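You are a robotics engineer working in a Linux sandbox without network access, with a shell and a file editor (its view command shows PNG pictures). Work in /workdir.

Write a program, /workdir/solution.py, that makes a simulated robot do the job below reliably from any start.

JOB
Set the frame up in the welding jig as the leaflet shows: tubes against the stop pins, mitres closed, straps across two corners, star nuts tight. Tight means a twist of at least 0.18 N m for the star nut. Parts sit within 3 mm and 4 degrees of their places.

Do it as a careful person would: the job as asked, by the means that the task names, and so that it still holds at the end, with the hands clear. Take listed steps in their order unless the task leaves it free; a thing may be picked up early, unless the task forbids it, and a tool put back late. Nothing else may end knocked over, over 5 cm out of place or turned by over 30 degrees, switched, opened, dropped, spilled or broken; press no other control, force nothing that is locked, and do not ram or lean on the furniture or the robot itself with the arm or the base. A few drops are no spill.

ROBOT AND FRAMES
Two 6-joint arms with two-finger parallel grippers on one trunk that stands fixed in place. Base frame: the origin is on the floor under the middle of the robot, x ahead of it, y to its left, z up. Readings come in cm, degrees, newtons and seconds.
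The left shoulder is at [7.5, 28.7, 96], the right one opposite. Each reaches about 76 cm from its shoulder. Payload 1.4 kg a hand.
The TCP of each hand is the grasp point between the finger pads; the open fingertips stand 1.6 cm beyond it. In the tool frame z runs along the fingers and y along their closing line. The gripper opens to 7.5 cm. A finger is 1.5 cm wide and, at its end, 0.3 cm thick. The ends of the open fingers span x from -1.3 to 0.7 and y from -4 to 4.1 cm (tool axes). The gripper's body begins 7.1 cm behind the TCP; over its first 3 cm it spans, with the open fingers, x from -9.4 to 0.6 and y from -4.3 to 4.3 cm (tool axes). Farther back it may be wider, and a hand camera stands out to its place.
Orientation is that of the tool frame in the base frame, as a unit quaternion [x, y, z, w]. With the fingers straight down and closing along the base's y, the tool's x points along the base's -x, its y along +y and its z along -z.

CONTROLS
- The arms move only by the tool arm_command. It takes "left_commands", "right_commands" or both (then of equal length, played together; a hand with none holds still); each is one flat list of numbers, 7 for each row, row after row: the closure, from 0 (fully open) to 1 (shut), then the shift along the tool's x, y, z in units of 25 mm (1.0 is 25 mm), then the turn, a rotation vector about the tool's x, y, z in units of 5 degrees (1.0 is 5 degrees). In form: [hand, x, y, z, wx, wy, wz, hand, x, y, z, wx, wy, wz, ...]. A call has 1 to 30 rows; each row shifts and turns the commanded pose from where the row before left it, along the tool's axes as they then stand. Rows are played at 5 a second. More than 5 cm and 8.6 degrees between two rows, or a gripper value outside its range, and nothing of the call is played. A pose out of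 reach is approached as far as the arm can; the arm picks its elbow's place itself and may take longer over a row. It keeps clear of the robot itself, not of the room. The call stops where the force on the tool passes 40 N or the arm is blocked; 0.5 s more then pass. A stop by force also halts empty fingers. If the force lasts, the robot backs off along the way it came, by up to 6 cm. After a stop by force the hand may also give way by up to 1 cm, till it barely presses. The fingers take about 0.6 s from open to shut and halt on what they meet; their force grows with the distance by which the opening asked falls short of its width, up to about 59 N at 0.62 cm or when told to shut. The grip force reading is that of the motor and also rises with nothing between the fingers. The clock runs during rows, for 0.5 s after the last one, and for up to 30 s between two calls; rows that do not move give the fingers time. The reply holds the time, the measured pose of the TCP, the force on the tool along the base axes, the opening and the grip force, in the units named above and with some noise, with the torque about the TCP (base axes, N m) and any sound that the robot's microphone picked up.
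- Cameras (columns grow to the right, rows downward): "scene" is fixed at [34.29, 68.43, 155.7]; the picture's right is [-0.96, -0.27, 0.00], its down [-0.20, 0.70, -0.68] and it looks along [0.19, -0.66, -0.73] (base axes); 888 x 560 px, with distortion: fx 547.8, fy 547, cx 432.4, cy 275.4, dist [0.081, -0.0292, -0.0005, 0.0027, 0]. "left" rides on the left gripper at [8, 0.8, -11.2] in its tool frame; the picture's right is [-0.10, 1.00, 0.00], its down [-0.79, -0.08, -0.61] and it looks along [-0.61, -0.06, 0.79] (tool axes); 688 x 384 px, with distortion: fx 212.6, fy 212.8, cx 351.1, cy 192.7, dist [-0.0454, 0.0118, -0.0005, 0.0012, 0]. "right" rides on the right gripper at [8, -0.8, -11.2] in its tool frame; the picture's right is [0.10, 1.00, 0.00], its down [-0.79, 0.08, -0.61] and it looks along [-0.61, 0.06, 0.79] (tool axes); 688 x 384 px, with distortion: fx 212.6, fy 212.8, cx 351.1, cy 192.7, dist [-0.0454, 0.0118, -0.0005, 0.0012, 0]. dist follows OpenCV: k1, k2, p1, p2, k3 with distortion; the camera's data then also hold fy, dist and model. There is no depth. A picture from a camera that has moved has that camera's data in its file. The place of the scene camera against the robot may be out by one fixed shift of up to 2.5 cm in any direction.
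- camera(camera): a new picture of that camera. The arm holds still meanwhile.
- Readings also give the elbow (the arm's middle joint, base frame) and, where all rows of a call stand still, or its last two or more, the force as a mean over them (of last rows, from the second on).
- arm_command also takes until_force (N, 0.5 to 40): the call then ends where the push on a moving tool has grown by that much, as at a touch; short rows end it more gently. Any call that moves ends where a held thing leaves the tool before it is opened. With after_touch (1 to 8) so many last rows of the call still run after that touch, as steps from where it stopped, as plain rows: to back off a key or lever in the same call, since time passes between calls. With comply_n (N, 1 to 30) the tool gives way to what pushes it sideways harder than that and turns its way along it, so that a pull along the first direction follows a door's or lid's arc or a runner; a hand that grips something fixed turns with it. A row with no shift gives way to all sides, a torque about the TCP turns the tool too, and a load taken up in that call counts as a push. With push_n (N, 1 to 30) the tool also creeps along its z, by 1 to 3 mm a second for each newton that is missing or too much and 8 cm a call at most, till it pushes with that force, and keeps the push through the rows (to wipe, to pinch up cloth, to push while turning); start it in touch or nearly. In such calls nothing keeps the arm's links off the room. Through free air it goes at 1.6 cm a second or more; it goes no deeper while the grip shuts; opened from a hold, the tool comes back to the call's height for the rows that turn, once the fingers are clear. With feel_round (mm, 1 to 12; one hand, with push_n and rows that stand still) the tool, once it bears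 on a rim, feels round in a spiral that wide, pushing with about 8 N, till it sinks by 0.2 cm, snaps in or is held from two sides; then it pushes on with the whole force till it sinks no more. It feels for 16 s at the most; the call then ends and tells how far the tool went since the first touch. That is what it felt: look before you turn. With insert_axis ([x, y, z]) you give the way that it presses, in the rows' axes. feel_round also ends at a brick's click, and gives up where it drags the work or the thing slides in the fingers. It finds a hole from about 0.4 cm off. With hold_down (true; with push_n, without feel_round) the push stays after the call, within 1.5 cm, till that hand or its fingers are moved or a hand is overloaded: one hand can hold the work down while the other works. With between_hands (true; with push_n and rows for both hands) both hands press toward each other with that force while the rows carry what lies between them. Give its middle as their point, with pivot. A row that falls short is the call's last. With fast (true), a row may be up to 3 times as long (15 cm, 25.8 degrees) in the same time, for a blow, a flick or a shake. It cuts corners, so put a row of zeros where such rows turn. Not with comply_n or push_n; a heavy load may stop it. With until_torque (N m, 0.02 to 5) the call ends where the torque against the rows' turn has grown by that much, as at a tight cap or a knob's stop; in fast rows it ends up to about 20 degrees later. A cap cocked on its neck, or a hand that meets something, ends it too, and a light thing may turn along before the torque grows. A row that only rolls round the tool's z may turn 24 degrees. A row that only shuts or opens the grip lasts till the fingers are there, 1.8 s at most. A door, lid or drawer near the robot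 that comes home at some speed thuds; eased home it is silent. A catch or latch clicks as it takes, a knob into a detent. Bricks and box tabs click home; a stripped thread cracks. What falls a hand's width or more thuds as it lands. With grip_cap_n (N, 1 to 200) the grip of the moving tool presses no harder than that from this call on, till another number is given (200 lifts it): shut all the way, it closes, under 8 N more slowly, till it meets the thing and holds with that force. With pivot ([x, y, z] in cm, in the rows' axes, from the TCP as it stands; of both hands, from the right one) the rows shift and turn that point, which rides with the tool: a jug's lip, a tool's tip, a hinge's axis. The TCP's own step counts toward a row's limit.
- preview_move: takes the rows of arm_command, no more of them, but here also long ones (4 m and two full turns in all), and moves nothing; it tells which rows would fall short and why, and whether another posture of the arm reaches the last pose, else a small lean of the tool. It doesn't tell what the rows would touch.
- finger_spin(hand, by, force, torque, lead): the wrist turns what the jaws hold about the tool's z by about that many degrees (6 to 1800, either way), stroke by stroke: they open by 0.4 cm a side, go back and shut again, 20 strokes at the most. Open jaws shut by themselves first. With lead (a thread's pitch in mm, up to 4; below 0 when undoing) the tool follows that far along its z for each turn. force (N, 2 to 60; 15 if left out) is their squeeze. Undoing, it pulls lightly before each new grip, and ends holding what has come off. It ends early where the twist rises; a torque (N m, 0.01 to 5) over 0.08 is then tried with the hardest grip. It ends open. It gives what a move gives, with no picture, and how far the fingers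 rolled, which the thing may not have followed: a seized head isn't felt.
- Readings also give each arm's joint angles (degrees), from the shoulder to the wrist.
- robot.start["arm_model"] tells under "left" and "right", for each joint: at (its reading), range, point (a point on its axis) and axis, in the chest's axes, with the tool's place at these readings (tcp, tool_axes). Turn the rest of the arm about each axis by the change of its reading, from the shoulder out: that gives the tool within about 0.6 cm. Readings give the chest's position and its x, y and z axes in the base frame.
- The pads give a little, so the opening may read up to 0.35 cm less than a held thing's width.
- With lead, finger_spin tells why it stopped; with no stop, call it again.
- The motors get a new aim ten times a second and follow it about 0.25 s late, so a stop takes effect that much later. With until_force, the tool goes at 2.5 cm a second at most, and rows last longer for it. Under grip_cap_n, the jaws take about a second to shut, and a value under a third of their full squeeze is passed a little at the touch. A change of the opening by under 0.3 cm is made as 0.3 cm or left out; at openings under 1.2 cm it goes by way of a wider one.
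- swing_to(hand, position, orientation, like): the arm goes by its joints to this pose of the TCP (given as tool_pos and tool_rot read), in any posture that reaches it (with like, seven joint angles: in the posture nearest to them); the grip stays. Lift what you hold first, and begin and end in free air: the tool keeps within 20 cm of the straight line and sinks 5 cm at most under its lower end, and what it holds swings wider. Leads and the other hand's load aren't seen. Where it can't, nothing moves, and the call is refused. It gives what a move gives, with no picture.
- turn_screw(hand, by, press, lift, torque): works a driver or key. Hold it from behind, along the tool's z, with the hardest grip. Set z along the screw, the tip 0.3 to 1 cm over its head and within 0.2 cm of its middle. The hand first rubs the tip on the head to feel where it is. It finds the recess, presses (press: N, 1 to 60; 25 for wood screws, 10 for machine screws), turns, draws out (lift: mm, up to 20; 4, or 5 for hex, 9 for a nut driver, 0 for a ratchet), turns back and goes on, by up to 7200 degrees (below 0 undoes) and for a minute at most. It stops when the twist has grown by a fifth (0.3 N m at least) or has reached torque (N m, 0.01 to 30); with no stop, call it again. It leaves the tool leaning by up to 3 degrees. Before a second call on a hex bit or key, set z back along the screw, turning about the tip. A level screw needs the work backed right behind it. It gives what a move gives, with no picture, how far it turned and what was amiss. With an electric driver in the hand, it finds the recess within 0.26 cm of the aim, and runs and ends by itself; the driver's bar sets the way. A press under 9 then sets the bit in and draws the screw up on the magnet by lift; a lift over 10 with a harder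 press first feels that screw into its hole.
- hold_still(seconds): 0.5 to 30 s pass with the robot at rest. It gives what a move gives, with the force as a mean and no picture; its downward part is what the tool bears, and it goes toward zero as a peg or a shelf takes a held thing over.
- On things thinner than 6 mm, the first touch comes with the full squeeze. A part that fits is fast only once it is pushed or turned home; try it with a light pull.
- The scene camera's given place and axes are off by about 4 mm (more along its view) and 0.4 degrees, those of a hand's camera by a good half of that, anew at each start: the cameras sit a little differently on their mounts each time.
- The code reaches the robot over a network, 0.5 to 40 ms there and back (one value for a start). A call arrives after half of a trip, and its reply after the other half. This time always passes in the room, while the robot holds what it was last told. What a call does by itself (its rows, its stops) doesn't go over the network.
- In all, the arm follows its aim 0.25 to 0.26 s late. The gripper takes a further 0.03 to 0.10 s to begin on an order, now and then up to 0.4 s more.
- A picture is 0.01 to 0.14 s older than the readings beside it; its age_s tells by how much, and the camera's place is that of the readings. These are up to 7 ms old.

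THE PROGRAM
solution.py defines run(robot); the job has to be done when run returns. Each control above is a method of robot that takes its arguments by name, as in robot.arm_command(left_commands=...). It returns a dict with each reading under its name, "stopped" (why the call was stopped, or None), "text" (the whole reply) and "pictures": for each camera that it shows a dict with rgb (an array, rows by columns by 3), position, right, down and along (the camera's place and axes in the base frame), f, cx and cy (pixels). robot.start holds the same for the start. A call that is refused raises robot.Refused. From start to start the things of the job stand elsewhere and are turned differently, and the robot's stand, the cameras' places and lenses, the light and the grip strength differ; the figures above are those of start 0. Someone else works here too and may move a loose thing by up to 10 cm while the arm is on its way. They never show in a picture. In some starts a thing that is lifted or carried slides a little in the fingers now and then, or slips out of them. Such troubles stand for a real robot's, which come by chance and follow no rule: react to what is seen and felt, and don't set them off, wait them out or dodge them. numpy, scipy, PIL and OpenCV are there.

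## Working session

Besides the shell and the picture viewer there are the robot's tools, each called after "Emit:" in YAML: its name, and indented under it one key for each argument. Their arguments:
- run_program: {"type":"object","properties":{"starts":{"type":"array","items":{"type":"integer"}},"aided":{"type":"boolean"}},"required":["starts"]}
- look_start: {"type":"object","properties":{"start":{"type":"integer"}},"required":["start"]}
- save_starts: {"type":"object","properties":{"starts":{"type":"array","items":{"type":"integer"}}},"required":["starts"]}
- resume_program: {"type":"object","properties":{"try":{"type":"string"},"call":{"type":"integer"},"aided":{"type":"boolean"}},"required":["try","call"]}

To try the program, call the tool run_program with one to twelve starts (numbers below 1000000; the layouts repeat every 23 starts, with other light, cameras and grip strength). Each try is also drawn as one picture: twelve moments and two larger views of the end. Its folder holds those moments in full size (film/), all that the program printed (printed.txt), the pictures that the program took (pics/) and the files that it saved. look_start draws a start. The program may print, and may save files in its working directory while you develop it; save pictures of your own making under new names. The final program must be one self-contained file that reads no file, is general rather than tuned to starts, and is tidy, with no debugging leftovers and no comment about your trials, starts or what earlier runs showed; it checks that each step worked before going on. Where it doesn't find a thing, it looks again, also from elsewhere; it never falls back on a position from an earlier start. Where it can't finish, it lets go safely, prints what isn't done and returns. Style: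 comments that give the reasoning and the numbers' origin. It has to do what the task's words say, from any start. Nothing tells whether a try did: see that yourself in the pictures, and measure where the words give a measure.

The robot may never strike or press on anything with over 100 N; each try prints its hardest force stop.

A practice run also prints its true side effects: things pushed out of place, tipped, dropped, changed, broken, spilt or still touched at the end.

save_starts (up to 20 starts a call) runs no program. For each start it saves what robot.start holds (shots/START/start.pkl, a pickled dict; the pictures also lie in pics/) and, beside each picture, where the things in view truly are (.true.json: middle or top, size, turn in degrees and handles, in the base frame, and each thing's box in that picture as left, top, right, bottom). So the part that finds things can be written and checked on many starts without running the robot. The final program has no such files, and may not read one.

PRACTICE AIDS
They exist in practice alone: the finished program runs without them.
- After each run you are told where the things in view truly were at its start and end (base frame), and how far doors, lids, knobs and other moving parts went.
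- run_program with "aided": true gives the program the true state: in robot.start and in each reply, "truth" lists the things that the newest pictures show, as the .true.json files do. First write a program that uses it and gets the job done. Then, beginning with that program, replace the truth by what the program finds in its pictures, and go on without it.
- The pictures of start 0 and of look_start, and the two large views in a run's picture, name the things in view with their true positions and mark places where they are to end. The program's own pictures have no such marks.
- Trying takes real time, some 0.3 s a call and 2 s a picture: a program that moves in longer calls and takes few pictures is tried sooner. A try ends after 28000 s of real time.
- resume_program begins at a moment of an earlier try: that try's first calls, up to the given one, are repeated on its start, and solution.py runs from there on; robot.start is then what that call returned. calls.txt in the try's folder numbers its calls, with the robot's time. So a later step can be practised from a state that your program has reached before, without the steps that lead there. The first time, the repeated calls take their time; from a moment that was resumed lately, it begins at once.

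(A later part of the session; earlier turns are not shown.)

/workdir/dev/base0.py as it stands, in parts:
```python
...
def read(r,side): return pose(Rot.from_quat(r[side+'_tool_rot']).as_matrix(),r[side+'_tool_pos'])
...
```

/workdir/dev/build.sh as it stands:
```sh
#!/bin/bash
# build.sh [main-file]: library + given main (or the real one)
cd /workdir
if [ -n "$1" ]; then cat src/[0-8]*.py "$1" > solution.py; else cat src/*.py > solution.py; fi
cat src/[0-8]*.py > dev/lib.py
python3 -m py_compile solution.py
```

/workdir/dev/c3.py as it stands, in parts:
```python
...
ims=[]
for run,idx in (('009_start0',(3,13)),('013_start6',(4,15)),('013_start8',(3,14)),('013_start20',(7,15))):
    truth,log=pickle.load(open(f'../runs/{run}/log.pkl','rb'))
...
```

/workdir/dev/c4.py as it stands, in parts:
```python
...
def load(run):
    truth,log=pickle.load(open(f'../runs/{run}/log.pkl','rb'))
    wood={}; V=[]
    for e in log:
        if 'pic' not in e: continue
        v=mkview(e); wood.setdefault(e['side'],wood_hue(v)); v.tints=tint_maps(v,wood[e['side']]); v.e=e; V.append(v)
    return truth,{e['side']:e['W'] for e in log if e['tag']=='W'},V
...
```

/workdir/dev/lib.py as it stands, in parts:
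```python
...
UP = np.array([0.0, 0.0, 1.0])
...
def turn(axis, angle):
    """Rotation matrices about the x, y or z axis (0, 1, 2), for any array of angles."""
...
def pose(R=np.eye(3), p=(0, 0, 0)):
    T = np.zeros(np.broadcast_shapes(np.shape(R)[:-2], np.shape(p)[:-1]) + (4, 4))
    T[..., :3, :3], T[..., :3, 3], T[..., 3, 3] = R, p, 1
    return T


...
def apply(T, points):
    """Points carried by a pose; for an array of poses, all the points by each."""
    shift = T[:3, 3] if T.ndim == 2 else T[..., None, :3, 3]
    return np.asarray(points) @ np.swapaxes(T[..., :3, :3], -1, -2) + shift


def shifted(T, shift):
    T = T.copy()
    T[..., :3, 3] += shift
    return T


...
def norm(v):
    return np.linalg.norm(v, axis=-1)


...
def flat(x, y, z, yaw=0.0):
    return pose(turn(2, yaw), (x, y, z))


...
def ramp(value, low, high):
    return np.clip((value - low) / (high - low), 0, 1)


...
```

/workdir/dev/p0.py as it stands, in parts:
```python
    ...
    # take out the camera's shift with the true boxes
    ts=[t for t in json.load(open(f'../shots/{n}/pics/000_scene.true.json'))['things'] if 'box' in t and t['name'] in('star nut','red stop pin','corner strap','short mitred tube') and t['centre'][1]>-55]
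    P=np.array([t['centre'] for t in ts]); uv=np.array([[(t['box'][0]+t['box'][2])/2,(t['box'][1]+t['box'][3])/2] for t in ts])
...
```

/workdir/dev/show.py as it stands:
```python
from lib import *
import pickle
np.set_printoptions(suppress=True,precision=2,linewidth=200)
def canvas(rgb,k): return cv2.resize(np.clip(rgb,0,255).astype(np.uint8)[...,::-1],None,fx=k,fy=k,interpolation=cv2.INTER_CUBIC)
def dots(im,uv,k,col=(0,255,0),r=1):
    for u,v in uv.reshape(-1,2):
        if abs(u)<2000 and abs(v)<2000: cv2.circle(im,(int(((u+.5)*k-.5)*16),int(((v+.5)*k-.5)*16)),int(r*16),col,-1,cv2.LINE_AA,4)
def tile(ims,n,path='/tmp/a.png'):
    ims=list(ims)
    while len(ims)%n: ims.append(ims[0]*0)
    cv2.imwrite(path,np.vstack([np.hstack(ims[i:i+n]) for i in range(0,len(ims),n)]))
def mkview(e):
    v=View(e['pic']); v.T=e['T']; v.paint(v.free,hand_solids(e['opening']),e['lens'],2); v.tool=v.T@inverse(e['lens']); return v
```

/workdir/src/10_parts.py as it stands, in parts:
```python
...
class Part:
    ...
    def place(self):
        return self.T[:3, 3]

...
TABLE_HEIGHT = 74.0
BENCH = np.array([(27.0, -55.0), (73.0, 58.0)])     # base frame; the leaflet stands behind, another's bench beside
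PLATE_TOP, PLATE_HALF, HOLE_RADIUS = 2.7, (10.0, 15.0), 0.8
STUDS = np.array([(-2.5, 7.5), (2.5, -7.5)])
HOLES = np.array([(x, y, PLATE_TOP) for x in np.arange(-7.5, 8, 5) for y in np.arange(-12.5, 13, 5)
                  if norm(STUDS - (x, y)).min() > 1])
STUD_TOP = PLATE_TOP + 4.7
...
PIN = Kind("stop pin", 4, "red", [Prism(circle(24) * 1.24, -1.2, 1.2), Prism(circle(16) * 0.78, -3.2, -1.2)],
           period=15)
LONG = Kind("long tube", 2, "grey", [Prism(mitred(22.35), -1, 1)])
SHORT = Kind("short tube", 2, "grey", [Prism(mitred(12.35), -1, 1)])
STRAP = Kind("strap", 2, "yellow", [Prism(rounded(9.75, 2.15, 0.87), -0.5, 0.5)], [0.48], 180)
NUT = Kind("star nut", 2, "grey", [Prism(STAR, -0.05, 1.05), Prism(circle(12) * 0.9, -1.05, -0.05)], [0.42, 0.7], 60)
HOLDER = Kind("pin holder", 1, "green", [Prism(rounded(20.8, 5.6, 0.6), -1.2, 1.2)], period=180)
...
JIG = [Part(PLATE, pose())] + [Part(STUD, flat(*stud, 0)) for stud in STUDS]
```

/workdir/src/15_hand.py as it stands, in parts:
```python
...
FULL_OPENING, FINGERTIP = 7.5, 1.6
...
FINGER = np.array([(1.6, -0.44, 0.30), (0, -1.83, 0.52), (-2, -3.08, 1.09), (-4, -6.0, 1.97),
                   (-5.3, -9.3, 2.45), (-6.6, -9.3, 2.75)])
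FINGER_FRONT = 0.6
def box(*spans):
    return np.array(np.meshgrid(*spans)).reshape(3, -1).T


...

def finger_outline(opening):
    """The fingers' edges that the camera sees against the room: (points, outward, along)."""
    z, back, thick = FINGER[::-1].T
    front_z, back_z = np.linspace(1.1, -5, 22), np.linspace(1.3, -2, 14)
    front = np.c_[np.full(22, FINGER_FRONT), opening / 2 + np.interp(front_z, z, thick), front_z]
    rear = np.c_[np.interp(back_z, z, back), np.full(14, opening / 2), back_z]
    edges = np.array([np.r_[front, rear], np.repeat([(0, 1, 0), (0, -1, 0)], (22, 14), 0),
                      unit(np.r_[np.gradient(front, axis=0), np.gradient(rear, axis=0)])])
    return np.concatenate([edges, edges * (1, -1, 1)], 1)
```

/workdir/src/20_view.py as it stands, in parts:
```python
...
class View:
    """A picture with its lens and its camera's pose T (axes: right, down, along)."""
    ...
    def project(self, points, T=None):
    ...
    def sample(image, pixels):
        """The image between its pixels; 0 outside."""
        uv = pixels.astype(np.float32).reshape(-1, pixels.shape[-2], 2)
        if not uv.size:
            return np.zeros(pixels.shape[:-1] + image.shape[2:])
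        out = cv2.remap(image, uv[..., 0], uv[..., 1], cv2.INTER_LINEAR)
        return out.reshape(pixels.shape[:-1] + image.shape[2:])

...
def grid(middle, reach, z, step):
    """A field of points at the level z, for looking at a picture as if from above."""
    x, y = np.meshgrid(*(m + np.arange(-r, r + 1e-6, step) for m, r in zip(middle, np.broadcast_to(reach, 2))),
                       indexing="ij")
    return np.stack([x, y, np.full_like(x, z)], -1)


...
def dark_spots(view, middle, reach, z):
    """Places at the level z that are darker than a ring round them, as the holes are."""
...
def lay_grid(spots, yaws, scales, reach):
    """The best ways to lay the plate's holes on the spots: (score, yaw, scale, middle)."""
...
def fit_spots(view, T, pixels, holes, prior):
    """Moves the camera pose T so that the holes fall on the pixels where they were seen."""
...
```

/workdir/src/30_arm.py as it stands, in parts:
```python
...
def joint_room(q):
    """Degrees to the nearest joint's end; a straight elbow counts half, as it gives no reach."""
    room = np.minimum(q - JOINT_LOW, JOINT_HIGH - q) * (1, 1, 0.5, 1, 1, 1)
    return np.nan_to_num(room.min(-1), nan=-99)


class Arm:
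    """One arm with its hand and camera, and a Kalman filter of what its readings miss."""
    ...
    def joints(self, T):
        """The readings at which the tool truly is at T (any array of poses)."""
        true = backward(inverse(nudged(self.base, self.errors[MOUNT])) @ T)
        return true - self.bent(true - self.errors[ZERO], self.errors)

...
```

```bash
cd /workdir/dev; cat > p1.py <<'E'
from show import *
import json
L=pickle.load(open('layouts.pkl','rb'))
out={}
for n in range(23):
    things={}
    for cam in ('scene','left','right'):
        for t in json.load(open(f'../shots/{n}/pics/000_{cam}.true.json'))['things']:
            if t['centre'][1]>-55: things[(t['name'],tuple(t['centre']))]=t
    if n in L: J=np.mean(L[n]['J'],0)[:2]
    else:
        st=pickle.load(open(f'../shots/{n}/start.pkl','rb')); v=View(st['pictures']['scene'])
        s,p=dark_spots(v,(48,8),30,76.7); w=lay_grid(s,(0,),(1,),200); J=w[0][3]; print('guess',n,w[0])
    out[n]=dict(J=J,things=list(things.values()))
    print(n,J,' | '.join(f"{t['name'].split()[-1][:3] if 'tube' not in t['name'] else t['name'][:2]} {t['centre'][0]:.0f},{t['centre'][1]:.0f} {t['yaw']:.0f}"+(f" T{t['tilt']}" if t['tilt'] else '') for t in sorted(things.values(),key=lambda t:t['name'])))
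pickle.dump(out,open('layouts2.pkl','wb'))
E
python3 p1.py
```

```text
0 [51.28 -0.19] str 41,-21 174 | str 49,-19 -93 | lo 65,29 -100 | lo 57,32 -87 | pin 67,-14 -127 | pin 57,-28 -88 | pin 57,-34 -88 | pin 57,-39 -88 | sh 48,35 63 | sh 38,22 -64 | nut 38,-35 10 | nut 49,-29 119
1 [51.56  6.1 ] str 39,-12 -115 | str 46,-20 -85 | lo 65,36 82 | lo 59,37 -94 | pin 56,-14 -1 T90 | pin 60,-25 -89 | pin 60,-30 -89 | pin 51,-40 140 | sh 46,49 -7 | sh 39,25 -178 | nut 35,-29 136 | nut 45,-30 123 | hol 60,-27 -89
guess 2 (np.float32(10.922127), 0, 1, array([45.3, 25.1]))
2 [45.3 25.1] str 38,-6 94 | str 45,-10 -97 | lo 60,48 -62 | lo 51,49 96 | pin 62,-0 4 | pin 60,-14 85 T90 | pin 56,-25 24 | pin 49,-33 -124 | sh 40,53 -117 | sh 45,33 3 | nut 37,-25 -89 | nut 35,-15 -140 | hol 53,-11 -93
3 [46.19 10.5 ] str 40,-13 -112 | str 46,-14 -83 | lo 62,38 -117 | lo 47,42 -105 | pin 68,2 -4 | pin 62,-3 129 | pin 49,-32 79 | sh 34,46 24 | sh 36,33 67 | nut 40,-24 -116 | nut 46,-23 -90 | hol 54,-18 -90
4 [46.25 10.87] str 34,-14 -75 | str 43,-11 -57 | lo 67,43 -113 | lo 52,39 -88 | pin 65,-9 59 | pin 61,-17 -94 T90 | pin 60,-27 -123 | pin 63,-35 156 | sh 37,42 -109 | sh 37,32 -5 | nut 38,-33 -130 | nut 43,-20 94
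5 [45.71 10.65] str 32,-3 -110 | str 39,-15 -94 | lo 59,37 -117 | lo 50,42 -89 | pin 61,-6 154 | pin 62,-13 -83 | pin 61,-20 123 | pin 55,-37 -38 | sh 32,49 58 | sh 40,35 -87 | nut 46,-32 -121 | nut 44,-21 -6 | hol 54,-18 -90
6 [45.96 20.42] str 38,-8 -118 | str 48,-3 -86 | lo 57,51 -101 | lo 49,53 -86 | pin 60,4 -117 T90 | pin 62,-0 83 T90 | pin 65,-0 -84 | pin 63,-9 169 | sh 39,56 25 | sh 41,43 138 | nut 33,-18 -44 | nut 41,-17 -98
7 [51.77 19.72] str 44,0 58 | str 51,2 -90 | lo 63,48 -69 | lo 53,53 -90 | pin 58,4 -141 T35 | pin 70,-4 -48 | pin 54,-10 -91 | pin 52,-20 -54 | sh 40,57 -123 | sh 36,44 27 | nut 44,-23 -139 | nut 45,-16 -47
8 [51.54  5.21] str 38,-13 -31 | str 48,-13 -85 | lo 63,32 -93 | lo 58,38 -95 | pin 53,-13 174 T90 | pin 52,-18 -65 T90 | pin 69,-27 -146 | pin 66,-38 124 | sh 42,50 -107 | sh 40,24 -164 | nut 40,-22 78 | nut 52,-29 121
9 [46.41 20.86] str 37,-5 -118 | str 45,-0 -91 | lo 66,50 -81 | lo 54,54 -74 | pin 63,11 -65 | pin 54,-6 -90 | pin 46,-16 -108 | pin 69,-16 -55 | sh 43,56 -108 | sh 43,38 -166 | nut 46,-10 29 | nut 44,-27 49 | hol 54,-8 -90
guess 10 (np.float32(13.91979), 0, 1, array([44.7,  9.9]))
10 [44.7  9.9] str 38,-20 -145 | str 35,-4 -86 | lo 67,39 77 | lo 57,42 -106 | pin 54,-6 -158 | pin 62,-12 108 | pin 47,-14 -56 | pin 69,-20 -103 | sh 48,46 77 | sh 35,32 -2 | nut 37,-33 53 | nut 45,-33 -165 | hol 54,-18 -90
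11 [41.61 24.36] str 30,8 27 | str 41,0 -99 | lo 60,54 155 | lo 45,52 -92 | pin 59,9 171 | pin 63,0 -164 | pin 48,-6 -90 | pin 58,-8 -78 | sh 31,62 170 | sh 36,49 -62 | nut 29,-6 -148 | nut 42,-11 4
12 [46.15 10.81] str 32,-11 -71 | str 38,-10 -96 | lo 65,35 -70 | lo 53,40 -95 | pin 59,0 118 | pin 63,-5 -112 | pin 63,-11 98 | pin 66,-24 144 | sh 39,46 15 | sh 39,35 -77 | nut 46,-8 -19 | nut 35,-21 -72 | hol 54,-18 -90
13 [46.1 16. ] str 32,-6 131 | str 42,-5 -77 | lo 63,37 132 | lo 51,42 -90 | pin 49,-7 106 T90 | pin 58,-11 -74 | pin 59,-16 -74 | pin 67,-28 -1 | sh 43,47 -92 | sh 38,38 8 | nut 31,-22 -110 | nut 42,-15 -28 | hol 58,-14 -74
14 [46.02 20.69] str 37,-1 -63 | str 46,-0 -98 | lo 56,46 -82 | lo 49,50 -90 | pin 61,1 146 | pin 63,-6 168 | pin 68,-4 150 | pin 56,-26 -32 | sh 35,60 -22 | sh 39,47 -93 | nut 46,-23 108 | nut 42,-12 -67 | hol 54,-8 -90
15 [41.59 25.35] str 30,7 54 | str 40,-2 -100 | lo 61,54 -62 | lo 47,59 -94 | pin 60,14 -176 | pin 48,-3 -92 | pin 48,-8 -92 | pin 60,1 59 | sh 34,64 -95 | sh 31,48 -121 | nut 30,-10 83 | nut 39,-13 -34 | hol 48,-6 -92
16 [46.32 10.07] str 32,-6 -111 | str 44,-10 -59 | lo 61,38 126 | lo 49,38 -94 | pin 55,-6 -58 | pin 59,-14 40 | pin 73,-19 110 | pin 49,-31 -145 | sh 39,54 122 | sh 36,34 31 | nut 34,-27 63 | nut 41,-26 -111
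17 [46.65 20.  ] str 39,-1 -36 | str 47,2 -81 | lo 63,56 -147 | lo 49,49 -87 | pin 65,-3 -36 | pin 59,2 3 | pin 61,-19 -20 | pin 50,-25 -131 | sh 39,61 -112 | sh 39,42 -6 | nut 34,-12 -164 | nut 43,-9 -104
guess 18 (np.float32(9.051043), 0, 1, array([45.9, 18.1]))
18 [45.9 18.1] str 37,-14 13 | str 48,-13 -105 | lo 67,40 97 | lo 54,37 -78 | pin 58,-10 -86 | pin 59,-15 -86 | pin 40,-25 -109 | pin 51,-22 -173 | sh 44,44 63 | sh 39,28 157 | nut 33,-31 171 | nut 43,-37 -65 | hol 59,-18 -86
19 [45.85 15.59] str 35,-9 -108 | str 43,-8 -91 | lo 61,46 128 | lo 50,45 -92 | pin 61,6 -49 | pin 54,-10 -90 | pin 60,-10 132 | pin 72,-22 -54 | sh 38,52 26 | sh 42,41 40 | nut 39,-20 57 | nut 46,-27 60 | hol 54,-13 -90
20 [46.51 10.22] str 35,-11 36 | str 43,-9 -82 | lo 64,28 135 | lo 52,40 -94 | pin 54,-6 37 T27 | pin 54,-16 -90 | pin 54,-21 -90 | pin 47,-36 -165 | sh 45,45 -113 | sh 41,33 15 | nut 37,-29 -141 | nut 46,-19 93 | hol 54,-18 -90
21 [46.19 10.78] str 33,-3 -99 | str 41,-10 -94 | lo 63,33 -110 | lo 54,42 -82 | pin 66,-5 -141 | pin 63,-14 114 | pin 48,-25 62 | pin 63,-34 -168 | sh 35,53 -108 | sh 43,39 11 | nut 32,-16 54 | nut 40,-32 117
22 [51.49 10.98] str 42,-8 137 | str 53,-14 -92 | lo 71,27 64 | lo 57,38 -71 | pin 50,-10 -46 T90 | pin 58,-16 -90 | pin 69,-20 89 | pin 66,-26 -120 | sh 41,43 -80 | sh 43,30 35 | nut 56,-33 39 | nut 38,-18 -4
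```

```bash
cd /workdir/dev; python3 - <<'E'
from show import *
import json,glob
for n in range(40):
    for f in glob.glob(f'../shots/{n}/pics/*.true.json'):
        for t in json.load(open(f))['things']:
            if t['name'] not in('star nut','red stop pin','corner strap','short mitred tube','long mitred tube') and 'holder' not in t['name']: print(n,t)
for r in ('009_start0','013_start6','013_start8','013_start20'):
    truth,log=pickle.load(open(f'../runs/{r}/log.pkl','rb'))
    for t in truth.values():
        if 'leaf' in t['name']: print(r,t)
# top views of the back of the bench from the scene pictures
L=pickle.load(open('layouts2.pkl','rb')); ims=[]
for n in range(23):
    st=pickle.load(open(f'../shots/{n}/start.pkl','rb')); v=View(st['pictures']['scene'])
    ts=[t for t in json.load(open(f'../shots/{n}/pics/000_scene.true.json'))['things'] if 'box' in t and t['name'] in('star nut','red stop pin','corner strap','short mitred tube') and t['centre'][1]>-55]
    P=np.array([t['centre'] for t in ts]); uv=np.array([[(t['box'][0]+t['box'][2])/2,(t['box'][1]+t['box'][3])/2] for t in ts])
    v.T=fit_spots(v,v.T,uv,P,np.diag(1/np.array([1.5,1.5,1.5,.4,.4,.4])**2))
    g=grid((58,12),(35,62),74,0.33); im=canvas(v.sample(v.rgb,v.project(g)),1)[::-1,::-1].copy()
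    for x in (70,75): cv2.line(im,(0,int((93-x)/.33)),(im.shape[1],int((93-x)/.33)),(255,0,0),1)
    cv2.putText(im,str(n),(5,20),0,.7,(0,0,255),2); ims.append(im)
tile(ims,4)
E
```

```text
6 {'name': 'large gear wheel', 'centre': [47.5, -72.2, 74.8], 'size': [6.0, 6.0, 1.6], 'yaw': -90.0, 'tilt': 0, 'foot_top_z': [74.0, 75.6]}
6 {'name': 'large gear wheel', 'centre': [47.5, -72.2, 74.8], 'size': [6.0, 6.0, 1.6], 'yaw': -90.0, 'tilt': 0, 'foot_top_z': [74.0, 75.6], 'box': [163, 175, 197, 204]}
6 {'name': 'large gear wheel', 'centre': [47.5, -72.2, 74.8], 'size': [6.0, 6.0, 1.6], 'yaw': -90.0, 'tilt': 0, 'foot_top_z': [74.0, 75.6]}
7 {'name': 'large gear wheel', 'centre': [52.5, -72.2, 74.8], 'size': [6.0, 6.0, 1.6], 'yaw': -90.0, 'tilt': 0, 'foot_top_z': [74.0, 75.6]}
7 {'name': 'large gear wheel', 'centre': [52.5, -72.2, 74.8], 'size': [6.0, 6.0, 1.6], 'yaw': -90.0, 'tilt': 0, 'foot_top_z': [74.0, 75.6], 'box': [190, 182, 221, 206]}
7 {'name': 'large gear wheel', 'centre': [52.5, -72.2, 74.8], 'size': [6.0, 6.0, 1.6], 'yaw': -90.0, 'tilt': 0, 'foot_top_z': [74.0, 75.6], 'box': [-1, 211, 15, 226]}
9 {'name': 'large gear wheel', 'centre': [47.5, -72.2, 74.8], 'size': [6.0, 6.0, 1.6], 'yaw': -90.0, 'tilt': 0, 'foot_top_z': [74.0, 75.6]}
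9 {'name': 'large gear wheel', 'centre': [47.5, -72.2, 74.8], 'size': [6.0, 6.0, 1.6], 'yaw': -90.0, 'tilt': 0, 'foot_top_z': [74.0, 75.6], 'box': [155, 174, 192, 203]}
9 {'name': 'large gear wheel', 'centre': [47.5, -72.2, 74.8], 'size': [6.0, 6.0, 1.6], 'yaw': -90.0, 'tilt': 0, 'foot_top_z': [74.0, 75.6]}
11 {'name': 'large gear wheel', 'centre': [42.5, -67.2, 74.8], 'size': [6.0, 6.0, 1.6], 'yaw': -90.0, 'tilt': 0, 'foot_top_z': [74.0, 75.6]}
11 {'name': 'long gear shaft', 'centre': [51.5, -67.8, 78.3], 'size': [1.3, 1.5, 7.6], 'yaw': -90.0, 'tilt': 0, 'foot_top_z': [74.5, 82.1]}
11 {'name': 'large gear wheel', 'centre': [42.5, -67.2, 74.8], 'size': [6.0, 6.0, 1.6], 'yaw': -90.0, 'tilt': 0, 'foot_top_z': [74.0, 75.6], 'box': [154, 114, 196, 150]}
11 {'name': 'long gear shaft', 'centre': [51.5, -67.8, 78.3], 'size': [1.3, 1.5, 7.6], 'yaw': -90.0, 'tilt': 0, 'foot_top_z': [74.5, 82.1], 'box': [164, 175, 190, 200]}
11 {'name': 'large gear wheel', 'centre': [42.5, -67.2, 74.8], 'size': [6.0, 6.0, 1.6], 'yaw': -90.0, 'tilt': 0, 'foot_top_z': [74.0, 75.6]}
11 {'name': 'long gear shaft', 'centre': [51.5, -67.8, 78.3], 'size': [1.3, 1.5, 7.6], 'yaw': -90.0, 'tilt': 0, 'foot_top_z': [74.5, 82.1], 'box': [-1, 234, 5, 241]}
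14 {'name': 'large gear wheel', 'centre': [47.5, -72.2, 74.8], 'size': [6.0, 6.0, 1.6], 'yaw': -90.0, 'tilt': 0, 'foot_top_z': [74.0, 75.6]}
14 {'name': 'large gear wheel', 'centre': [47.5, -72.2, 74.8], 'size': [6.0, 6.0, 1.6], 'yaw': -90.0, 'tilt': 0, 'foot_top_z': [74.0, 75.6], 'box': [169, 162, 205, 191]}
14 {'name': 'large gear wheel', 'centre': [47.5, -72.2, 74.8], 'size': [6.0, 6.0, 1.6], 'yaw': -90.0, 'tilt': 0, 'foot_top_z': [74.0, 75.6]}
17 {'name': 'large gear wheel', 'centre': [47.5, -72.2, 74.8], 'size': [6.0, 6.0, 1.6], 'yaw': -90.0, 'tilt': 0, 'foot_top_z': [74.0, 75.6], 'box': [628, 109, 651, 121]}
17 {'name': 'large gear wheel', 'centre': [47.5, -72.2, 74.8], 'size': [6.0, 6.0, 1.6], 'yaw': -90.0, 'tilt': 0, 'foot_top_z': [74.0, 75.6], 'box': [178, 162, 212, 189]}
17 {'name': 'large gear wheel', 'centre': [47.5, -72.2, 74.8], 'size': [6.0, 6.0, 1.6], 'yaw': -90.0, 'tilt': 0, 'foot_top_z': [74.0, 75.6]}
29 {'name': 'large gear wheel', 'centre': [47.5, -72.2, 74.8], 'size': [6.0, 6.0, 1.6], 'yaw': -90.0, 'tilt': 0, 'foot_top_z': [74.0, 75.6], 'box': [570, 58, 592, 73]}
29 {'name': 'large gear wheel', 'centre': [47.5, -72.2, 74.8], 'size': [6.0, 6.0, 1.6], 'yaw': -90.0, 'tilt': 0, 'foot_top_z': [74.0, 75.6], 'box': [160, 176, 196, 204]}
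29 {'name': 'large gear wheel', 'centre': [47.5, -72.2, 74.8], 'size': [6.0, 6.0, 1.6], 'yaw': -90.0, 'tilt': 0, 'foot_top_z': [74.0, 75.6]}
32 {'name': 'large gear wheel', 'centre': [47.5, -72.2, 74.8], 'size': [6.0, 6.0, 1.6], 'yaw': -90.0, 'tilt': 0, 'foot_top_z': [74.0, 75.6]}
32 {'name': 'large gear wheel', 'centre': [47.5, -72.2, 74.8], 'size': [6.0, 6.0, 1.6], 'yaw': -90.0, 'tilt': 0, 'foot_top_z': [74.0, 75.6], 'box': [157, 174, 194, 202]}
32 {'name': 'large gear wheel', 'centre': [47.5, -72.2, 74.8], 'size': [6.0, 6.0, 1.6], 'yaw': -90.0, 'tilt': 0, 'foot_top_z': [74.0, 75.6]}
34 {'name': 'large gear wheel', 'centre': [42.5, -67.2, 74.8], 'size': [6.0, 6.0, 1.6], 'yaw': -90.0, 'tilt': 0, 'foot_top_z': [74.0, 75.6]}
34 {'name': 'long gear shaft', 'centre': [51.5, -67.8, 78.3], 'size': [1.3, 1.5, 7.6], 'yaw': -90.0, 'tilt': 0, 'foot_top_z': [74.5, 82.1], 'box': [500, 182, 506, 189]}
34 {'name': 'large gear wheel', 'centre': [42.5, -67.2, 74.8], 'size': [6.0, 6.0, 1.6], 'yaw': -90.0, 'tilt': 0, 'foot_top_z': [74.0, 75.6], 'box': [161, 113, 202, 148]}
34 {'name': 'long gear shaft', 'centre': [51.5, -67.8, 78.3], 'size': [1.3, 1.5, 7.6], 'yaw': -90.0, 'tilt': 0, 'foot_top_z': [74.5, 82.1], 'box': [170, 174, 195, 198]}
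34 {'name': 'large gear wheel', 'centre': [42.5, -67.2, 74.8], 'size': [6.0, 6.0, 1.6], 'yaw': -90.0, 'tilt': 0, 'foot_top_z': [74.0, 75.6]}
34 {'name': 'long gear shaft', 'centre': [51.5, -67.8, 78.3], 'size': [1.3, 1.5, 7.6], 'yaw': -90.0, 'tilt': 0, 'foot_top_z': [74.5, 82.1]}
37 {'name': 'large gear wheel', 'centre': [47.5, -72.2, 74.8], 'size': [6.0, 6.0, 1.6], 'yaw': -90.0, 'tilt': 0, 'foot_top_z': [74.0, 75.6], 'box': [778, 506, 816, 542]}
37 {'name': 'large gear wheel', 'centre': [47.5, -72.2, 74.8], 'size': [6.0, 6.0, 1.6], 'yaw': -90.0, 'tilt': 0, 'foot_top_z': [74.0, 75.6], 'box': [173, 163, 207, 191]}
37 {'name': 'large gear wheel', 'centre': [47.5, -72.2, 74.8], 'size': [6.0, 6.0, 1.6], 'yaw': -90.0, 'tilt': 0, 'foot_top_z': [74.0, 75.6]}
38 {'name': 'large gear wheel', 'centre': [42.5, -67.2, 74.8], 'size': [6.0, 6.0, 1.6], 'yaw': -90.0, 'tilt': 0, 'foot_top_z': [74.0, 75.6]}
38 {'name': 'long gear shaft', 'centre': [51.5, -67.8, 78.3], 'size': [1.3, 1.5, 7.6], 'yaw': -90.0, 'tilt': 0, 'foot_top_z': [74.5, 82.1]}
38 {'name': 'large gear wheel', 'centre': [42.5, -67.2, 74.8], 'size': [6.0, 6.0, 1.6], 'yaw': -90.0, 'tilt': 0, 'foot_top_z': [74.0, 75.6], 'box': [166, 146, 204, 178]}
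38 {'name': 'long gear shaft', 'centre': [51.5, -67.8, 78.3], 'size': [1.3, 1.5, 7.6], 'yaw': -90.0, 'tilt': 0, 'foot_top_z': [74.5, 82.1], 'box': [176, 202, 201, 227]}
38 {'name': 'large gear wheel', 'centre': [42.5, -67.2, 74.8], 'size': [6.0, 6.0, 1.6], 'yaw': -90.0, 'tilt': 0, 'foot_top_z': [74.0, 75.6]}
38 {'name': 'long gear shaft', 'centre': [51.5, -67.8, 78.3], 'size': [1.3, 1.5, 7.6], 'yaw': -90.0, 'tilt': 0, 'foot_top_z': [74.5, 82.1]}
009_start0 {'name': 'welding jig leaflet', 'centre': [84.2, 6.4, 87.3], 'size': [42.0, 19.3, 26.5], 'yaw': -98.0, 'tilt': 0, 'foot_top_z': [74.0, 100.5]}
013_start6 {'name': 'welding jig leaflet', 'centre': [84.2, 18.8, 87.3], 'size': [42.0, 19.3, 26.5], 'yaw': -90.0, 'tilt': 0, 'foot_top_z': [74.0, 100.5]}
013_start8 {'name': 'welding jig leaflet', 'centre': [82.5, 8.7, 87.3], 'size': [42.0, 19.3, 26.5], 'yaw': -106.0, 'tilt': 0, 'foot_top_z': [74.0, 100.5]}
013_start20 {'name': 'welding jig leaflet', 'centre': [84.8, 8.5, 87.3], 'size': [42.0, 19.3, 26.5], 'yaw': -90.0, 'tilt': 0, 'foot_top_z': [74.0, 100.5]}
```

View /tmp/a.png

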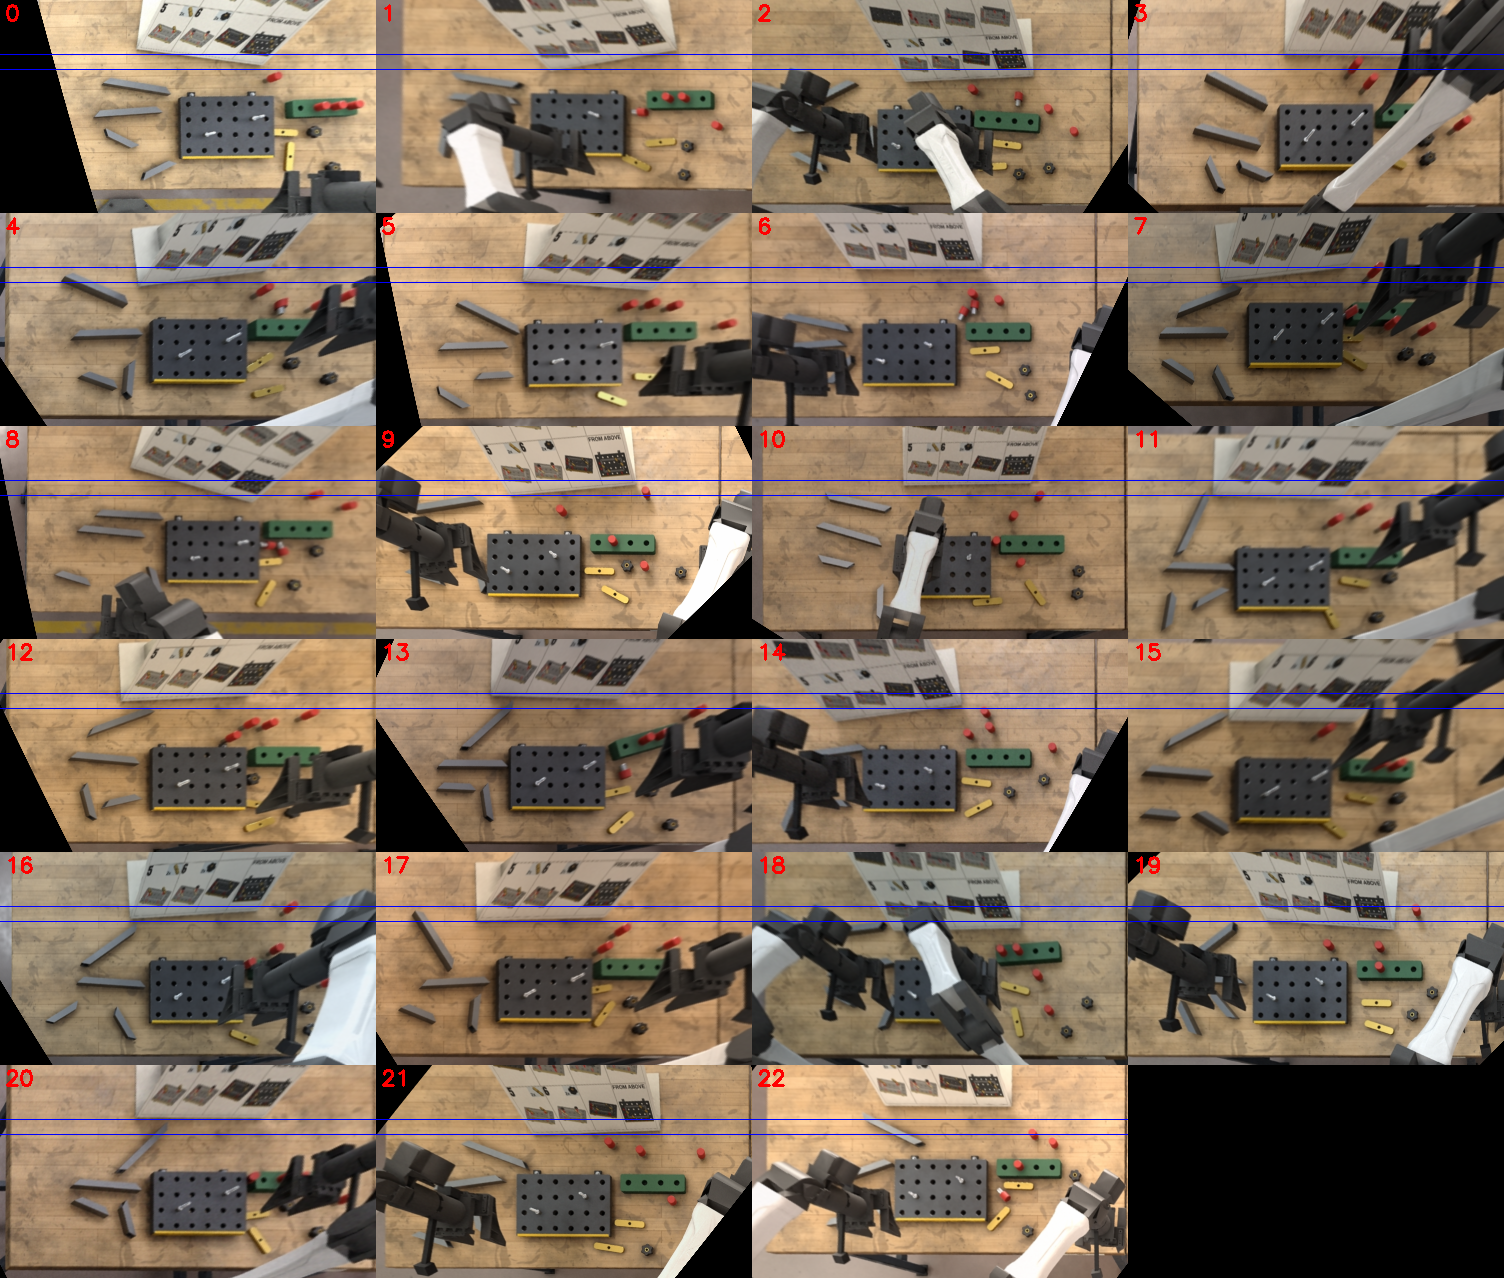

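```bash
cd /workdir; python3 - <<'E'
p='src/10_parts.py'; s=open(p).read()
s=s.replace("BENCH = np.array([(27.0, -55.0), (73.0, 58.0)])     # base frame; the leaflet stands behind, another's bench beside",
"BENCH = np.array([(25.0, -52.0), (78.0, 76.0)])     # base frame; at the right another bench adjoins")
open(p,'w').write(s)
p='src/15_hand.py'; s=open(p).read()
s=s.replace('''def finger_outline(opening):''','''def finger_points(opening):
    """Points over both fingers, the tips first, so close that no stud passes between them."""
    points = []
    for z in np.r_[FINGERTIP:-3:-0.4, -3.5:-7:-0.8]:
        back, thick = (np.interp(-z, -FINGER[:, 0], FINGER[:, k]) for k in (1, 2))
        across = np.linspace(back, FINGER_FRONT, int((FINGER_FRONT - back) / 1.1) + 2)
        points.append(box(across, np.outer((1, -1), (opening / 2, opening / 2 + thick)).ravel(), z))
    return np.vstack(points)


# The gripper's body and the camera's cube of 3 cm, each with some mm to spare.
BODY_POINTS = np.vstack([box(np.linspace(-10, 1.2, 11), np.linspace(-5, 5, 9), -6.3),
                         box((-10, 1.2), np.linspace(-5, 5, 9), (-8, -10)),
                         box(np.linspace(6, 10.4, 5), np.linspace(-2.6, 2.6, 5), (-9.6, -11.8, -14))])


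def hand_points(opening):
    return np.vstack([finger_points(opening), BODY_POINTS])


def finger_outline(opening):''')
open(p,'w').write(s)
E
cat > src/40_plan.py <<'E'
# ---------------------------------------------------------------- planning

class Relief:
    """The heights of all that stands on the bench, to tell how much room a point has.

    A hand that clears these heights also comes and goes freely from straight above.
    """
    STEP, REACH = 0.2, np.array([50, 90])
    MARGINS = np.array([0, 0.2, 0.4, 0.6, 1.0, 1.4, 2.2])

    def __init__(self, parts, backdrop):
        height = backdrop.copy()
        solids = [apply(part.T, prism.corners) for part in parts for prism in part.kind.prisms]
        for corners in sorted(solids, key=lambda corners: corners[:, 2].max()):
            outline = cv2.convexHull(self.cells(corners)[:, ::-1].copy())
            cv2.fillConvexPoly(height, outline, float(corners[:, 2].max()))
        sizes = 2 * np.rint(self.MARGINS / self.STEP).astype(int) + 1
        self.heights = np.stack([cv2.dilate(height, cv2.getStructuringElement(cv2.MORPH_ELLIPSE, (size, size)))
                                 for size in sizes], -1)

    @classmethod
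    def cells(cls, points):
        return np.rint(np.clip(points[..., :2] + cls.REACH, 0, 2 * cls.REACH) / cls.STEP).astype(np.int32)

    def under(self, points):
        """The heights at the points, and the greatest ones within each margin of them."""
        cells = self.cells(points)
        return self.heights[cells[..., 0], cells[..., 1]]

    def room(self, points):
        """How far sideways the worst of the points is from anything higher; below 0 if inside it."""
        return np.r_[-0.2, self.MARGINS][(points[..., 2, None] > self.under(points)).all(-2).sum(-1)]


PAD = np.array([-0.1, 0, 0.9])      # the point between the pads that goes to a thing's middle
HOVER = 3.5                         # lifts a pin out of its hole and a strap off its stud


class Grips:
    """The ways to hold a kind of thing, as poses of the tool in the thing's frame.

    The fingers close across the thing's y.  A grip may pitch about that line (above 0 with
    the camera low), tilt sideways, lie toward the camera's end of the thing, and be shallow.
    The fingertips stay spare cm over the thing's underside.
    """

    def __init__(self, kind, width, spare, ways):
        self.width, self.spare = width, spare
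        rolls = (0, 180) if kind.period == 360 else (0,)
        pitch, self.tilt, along, self.shallow, self.cost, roll = np.array([
            (*way, roll) for way in ways for roll in rolls]).T
        R = turn(0, self.tilt) @ turn(1, 180 - pitch)
        self.poses = pose(turn(2, roll)) @ pose(R, np.outer(along, (-1, 0, 0)) - R @ PAD)
        self.alike = pose(turn(2, np.arange(0, 360, kind.period)))

    def tools(self, part):
        """The tool's poses for every grip and like turn of a part, and how far each was raised."""
        T = part.T @ self.alike @ self.poses[:, None]
        floor = apply(part.T, part.kind.prisms[0].corners)[:, 2].min() + self.spare + self.shallow[:, None]
        tips = box((FINGER[0, 1], FINGER_FRONT), (self.width / 2 + 0.8, -self.width / 2 - 0.8), FINGERTIP)
        raised = np.maximum(floor - apply(T, tips)[..., 2].min(-1), 0)
        return shifted(T, raised[..., None] * UP), raised


def tilted(pitches, alongs):
    """Grips that only serve to fetch a far thing nearer, as the thing may roll in them."""
    return [(pitch, tilt, along, 0, (tilt / 25) ** 2) for pitch in pitches for tilt in (-27, -18, -9, 9, 18, 27)
            for along in alongs]


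PITCHES = range(-30, 50, 10)
GRIPS = {
    PIN: Grips(PIN, 2.48, 0.4, [(pitch, 0, 0, 0, 0) for pitch in range(-135, 136, 5)]),
    # Held 4 cm off its middle, a long tube shows the camera one of its ends.
    LONG: Grips(LONG, 2.0, 0.35, [(pitch, 0, along, 0, abs(along - 4) / 15) for pitch in PITCHES
                                  for along in (-2, 1, 2.5, 4, 6)] + tilted(PITCHES, (0, 4, 7))),
    # The finger has to pass between two stop pins, so the short tube's grips lie close together.
    SHORT: Grips(SHORT, 2.0, 0.35, [(pitch, 0, along, shallow, shallow / 4 + abs(along) / 20) for pitch in PITCHES
                                    for along in (-2, -1, -0.6, -0.3, 0, 0.3, 0.6, 1, 2) for shallow in (0, 0.55)]
                 + tilted(PITCHES, (0,))),
    STRAP: Grips(STRAP, 2.15, 0.15, [(pitch, 0, along, 0, abs(along) / 10) for pitch in PITCHES
                                     for along in (-2.5, -1.2, 0, 1.2, 2.5)] + tilted(PITCHES, (0,))),
    NUT: Grips(NUT, 3.5, -0.15, [(pitch, 0, 0, 0, 0) for pitch in range(-30, 50, 5)]),
}


class Stop:
    """A pose at which a part rests on its way, with the cost of each arm's grips on it there."""

    def __init__(self, arms, part, last=False):
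        self.part, self.grips, self.room = part, GRIPS[part.kind], None
        self.tools, raised = self.grips.tools(part)
        lean = np.degrees(np.arccos(np.clip(-self.tools[..., 2, 2], -1, 1)))
        possible = (lean < 66) & (raised < 1.1) & ((self.grips.tilt == 0) | (not last))[:, None]
        self.cost = np.full((len(arms),) + lean.shape, np.inf)
        T = self.tools[possible]
        for cost, arm in zip(self.cost, arms):
            play = np.minimum(joint_room(arm.joints(T)), joint_room(arm.joints(shifted(T, HOVER * UP))) + 1)
            cost[possible] = np.where(play > 2, 0.6 * ramp(-play, -9, -2) ** 2, np.inf)
        self.cost += 0.3 * (lean / 45) ** 2 + self.grips.cost[:, None] / 2

    def measure(self, relief):
        """Adds the cost of tight room, for fingers that stand 3 mm off the part."""
        possible = np.isfinite(self.cost).any(0)
        self.room = np.full(possible.shape, -0.2)
        self.room[possible] = relief.room(apply(self.tools[possible], hand_points(self.grips.width + 0.6)))
        self.cost += np.interp(self.room, (-0.2, 0, 0.2, 0.4, 0.6, 1.0), (1e6, 1.5, 0.7, 0.35, 0.15, 0))


def cheapest_legs(stops, goals):
    """The cheapest way from the first stop to one of the next few: (cost, [(from, arm, grip, to)]).

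    Every leg costs 1 besides its grip's cost at both ends; four legs are the most.
    """
    cost = np.array([stop.cost.min(-1).ravel() for stop in stops])
    ahead = np.full(len(stops), np.inf)
    ahead[1:1 + goals] = 0
    grip, then = np.zeros(len(stops), int), np.zeros(len(stops), int)
    for _ in range(4):
        putting = cost + ahead[:, None]
        putting[0] = np.inf
        taking = 1 + cost + putting.min(0)
        better = taking.min(1) < ahead
        ahead[better], grip[better] = taking.min(1)[better], taking.argmin(1)[better]
        then[better] = putting.argmin(0)[grip[better]]
    legs, at = [], 0
    while 0 < ahead[at] < 1e5:
        legs.append((stops[at], *divmod(grip[at], stops[0].cost.shape[1]), stops[then[at]]))
        at = then[at]
    return ahead[0], legs


def plan_legs(arms, part, goals, rests, relief):
    """The legs that bring a part to one of the goals, by way of some of the rests if need be."""
    stops = [Stop(arms, part)] + [Stop(arms, Part(part.kind, T), last=True) for T in goals]
    for detours in (False, True):
        if detours:
            stops += [Stop(arms, Part(part.kind, T)) for T in rests()]
        # Room is slow to measure, so that is done only for the stops of the best way so far.
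        while True:
            cost, legs = cheapest_legs(stops, len(goals))
            unmeasured = {stop for leg in legs for stop in (leg[0], leg[3]) if stop.room is None}
            if not unmeasured:
                break
            for stop in unmeasured:
                stop.measure(relief)
        if cost < 2.2:          # no detour can be cheaper than this
            break
    return cost, legs


def resting_places(kind, relief, bench):
    """Poses at which a part can be put down for a new grip: bench holds the spots to choose from."""
    if kind is PIN:
        turns = pose(turn(2, np.arange(0, 360, 30)) @ turn(1, 90), 1.24 * UP)
        places = [flat(*hole + 1.2 * UP) for hole in HOLES if relief.room(hole[None] + 0.1 * UP) > 2]
    else:
        turns, places = pose(turn(2, np.arange(0, kind.period, 30)), -kind.bottom * UP), []
    for spot in bench:
        level = relief.under(spot)[0]
        T = shifted(turns, spot + level * UP)
        under = relief.under(apply(T, kind.points))
        # Flat ground with 1 cm to spare all round; on the plate a lying pin would roll into a hole.
        good = (abs(under[..., [0, 4]] - level) < 0.01).all((1, 2))
        if level == 0 or (abs(level - PLATE_TOP) < 0.01 and kind is not PIN):
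            places += list(T[good])
    return places


E
dev/build.sh dev/e9.py; cd dev; cat > p2.py <<'E'
from show import *
import time,sys
L=pickle.load(open('layouts2.pkl','rb')); L[18]['J']=np.array([46,10.5]); L[2]['J']=np.array([46,20.5]); L[10]['J']=np.array([46,10.5])
FOOT=[72,71,68,75,70,70,75,71,70,71,73,70,73,74,67,66,72,71,68,69,70,71,80]
class Fake:
    def __init__(s,n): s.start=pickle.load(open(f'../shots/{n}/start.pkl','rb'))
KIND={'red stop pin':PIN,'long mitred tube':LONG,'short mitred tube':SHORT,'corner strap':STRAP,'star nut':NUT}
GOALS=[(PIN,[flat(x,y,PLATE_TOP+1.2) for x,y in ((2.5,12.5),(-2.5,12.5),(-7.5,7.5),(-7.5,-7.5))]),
 (SHORT,[flat(0,10.25,PLATE_TOP+1)]),(LONG,[flat(-5.25,0,PLATE_TOP+1,90)]),(LONG,[flat(5.25,0,PLATE_TOP+1,-90)]),(SHORT,[flat(0,-10.25,PLATE_TOP+1,180)]),
 (STRAP,[flat(*s,PLATE_TOP+2.5,45) for s in STUDS]),(NUT,[flat(*s,STUD_TOP+1.0,0) for s in STUDS])]
def layout(n,flip=0):
    J=L[n]['J']; W=flat(-J[0],-J[1],-74); parts=[]
    for t in L[n]['things']:
        kind=KIND.get(t['name'],HOLDER); R=turn(2,t['yaw']+(180*flip if kind in(LONG,SHORT) else 0)); c=apply(W,t['centre'])
        if kind is PIN:
            if t['tilt']: R=turn(2,t['yaw']+90+180*flip)@turn(1,t['tilt'])
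            c=c+R[:,2]*1.0
        parts.append(Part(kind,pose(R,c)))
    arms=[Arm(Fake(n),s) for s in('left','right')]
    for a in arms: a.base=W@a.mount
    g=grid((0,0),Relief.REACH,0,Relief.STEP)
    back=(np.clip(g[...,0]+J[0]-FOOT[n],0,12)*2.3*(abs(g[...,1]+1)<22)).astype(np.float32)
    b=grid((48,10),(15,45),74,5).reshape(-1,3); bench=apply(W,b)
    return arms,parts,back,bench
def describe(arms,leg):
    a,arm,g,b=leg; out=''
    for s in (a,b):
        k=s.cost[arm,g].argmin(); T=s.tools[g,k]; q=arms[arm].joints(T)
        out+=f" ({s.part.place[0]:.0f},{s.part.place[1]:.0f}{'L' if s.part.T[2,2]<.5 else ''}) lean{np.degrees(np.arccos(-T[2,2])):.0f} j{joint_room(q):.0f} r{s.room[g,k]:.1f}"
    G=a.grips.poses[g]
    return f"{'LR'[arm]} p{np.degrees(np.arctan2(-G[2,0],-G[2,2])):.0f}"+(f" t{a.grips.tilt[g]:.0f}" if a.grips.tilt[g] else '')+out
if __name__=='__main__':
  for n in map(int,sys.argv[1:]):
    arms,parts,back,bench=layout(n,n%2); print('== layout',n,L[n]['J']); done=[]
    for kind,goals in GOALS:
        goals=list(goals)
        while goals:
            t0=time.time(); best=(np.inf,[],None)
            for p in parts:
                if p.kind is kind and p not in done:
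                    rel=Relief(JIG+[o for o in parts if o is not p],back)
                    c,legs=plan_legs(arms,p,goals,lambda:resting_places(kind,rel,bench),rel)
                    if c<best[0]: best=(c,legs,p)
            c,legs,p=best
            if not legs: print('  ',kind.name,'NO PLAN',[p.place for p in parts if p.kind is kind and p not in done]); break
            if c>1.8: print('  ',kind.name,f'{c:.2f} {time.time()-t0:.1f}s',' ; '.join(describe(arms,l) for l in legs))
            p.T=legs[-1][3].part.T; done.append(p); goals=[g for g in goals if norm(g[:3,3]-p.place)>1]
E
time python3 p2.py 0 1 2 6
```

```text
== layout 0 [51.28 -0.19]
   short tube 1.87 0.1s L p10 (-4,35) lean10 j39 r2.2 (0,10) lean10 j21 r0.2
   long tube 3.09 0.9s L p0 t-18 (14,29) lean18 j12 r2.2 (-18,5) lean18 j21 r2.2 ; L p40 (-18,5) lean40 j20 r2.2 (5,0) lean40 j14 r2.2
   short tube 2.13 1.2s L p0 (-14,23) lean0 j31 r2.2 (-18,-10) lean0 j26 r2.2 ; R p10 (-18,-10) lean10 j26 r2.2 (0,-10) lean10 j27 r1.0
== layout 1 [51.56  6.1 ]
   stop pin 2.63 0.9s R p-85 (4,-21L) lean5 j10 r1.0 (-19,-26L) lean5 j13 r2.2 ; L p-45 (-19,-26L) lean45 j35 r2.2 (2,12) lean45 j13 r1.0
   short tube 1.85 0.7s L p0 (-12,19) lean0 j35 r2.2 (0,10) lean0 j15 r0.2
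   long tube 2.83 0.6s L p0 t-18 (14,30) lean18 j13 r2.2 (-19,-6) lean18 j18 r2.2 ; L p-20 (-19,-6) lean20 j34 r2.2 (5,0) lean20 j9 r2.2
== layout 2 [46.  20.5]
   short tube 2.85 1.3s L p0 (-6,33) lean0 j34 r2.2 (-13,-20) lean0 j22 r2.2 ; L p0 (-13,-20) lean0 j40 r2.2 (0,10) lean0 j34 r0.2
   long tube 2.35 0.6s L p-10 t-9 (14,28) lean13 j8 r2.2 (-13,-20) lean13 j19 r1.4 ; L p0 (-13,-20) lean0 j39 r1.0 (5,0) lean0 j17 r1.4
   short tube NO PLAN [array([-1.1, 12.6,  1. ])]
== layout 6 [45.96 20.42]
   stop pin NO PLAN [array([ 14.43, -17.18,   1.2 ]), array([ 14.54, -20.4 ,   1.2 ])]
real	0m17.339s
user	0m17.167s
sys	0m0.284s
```

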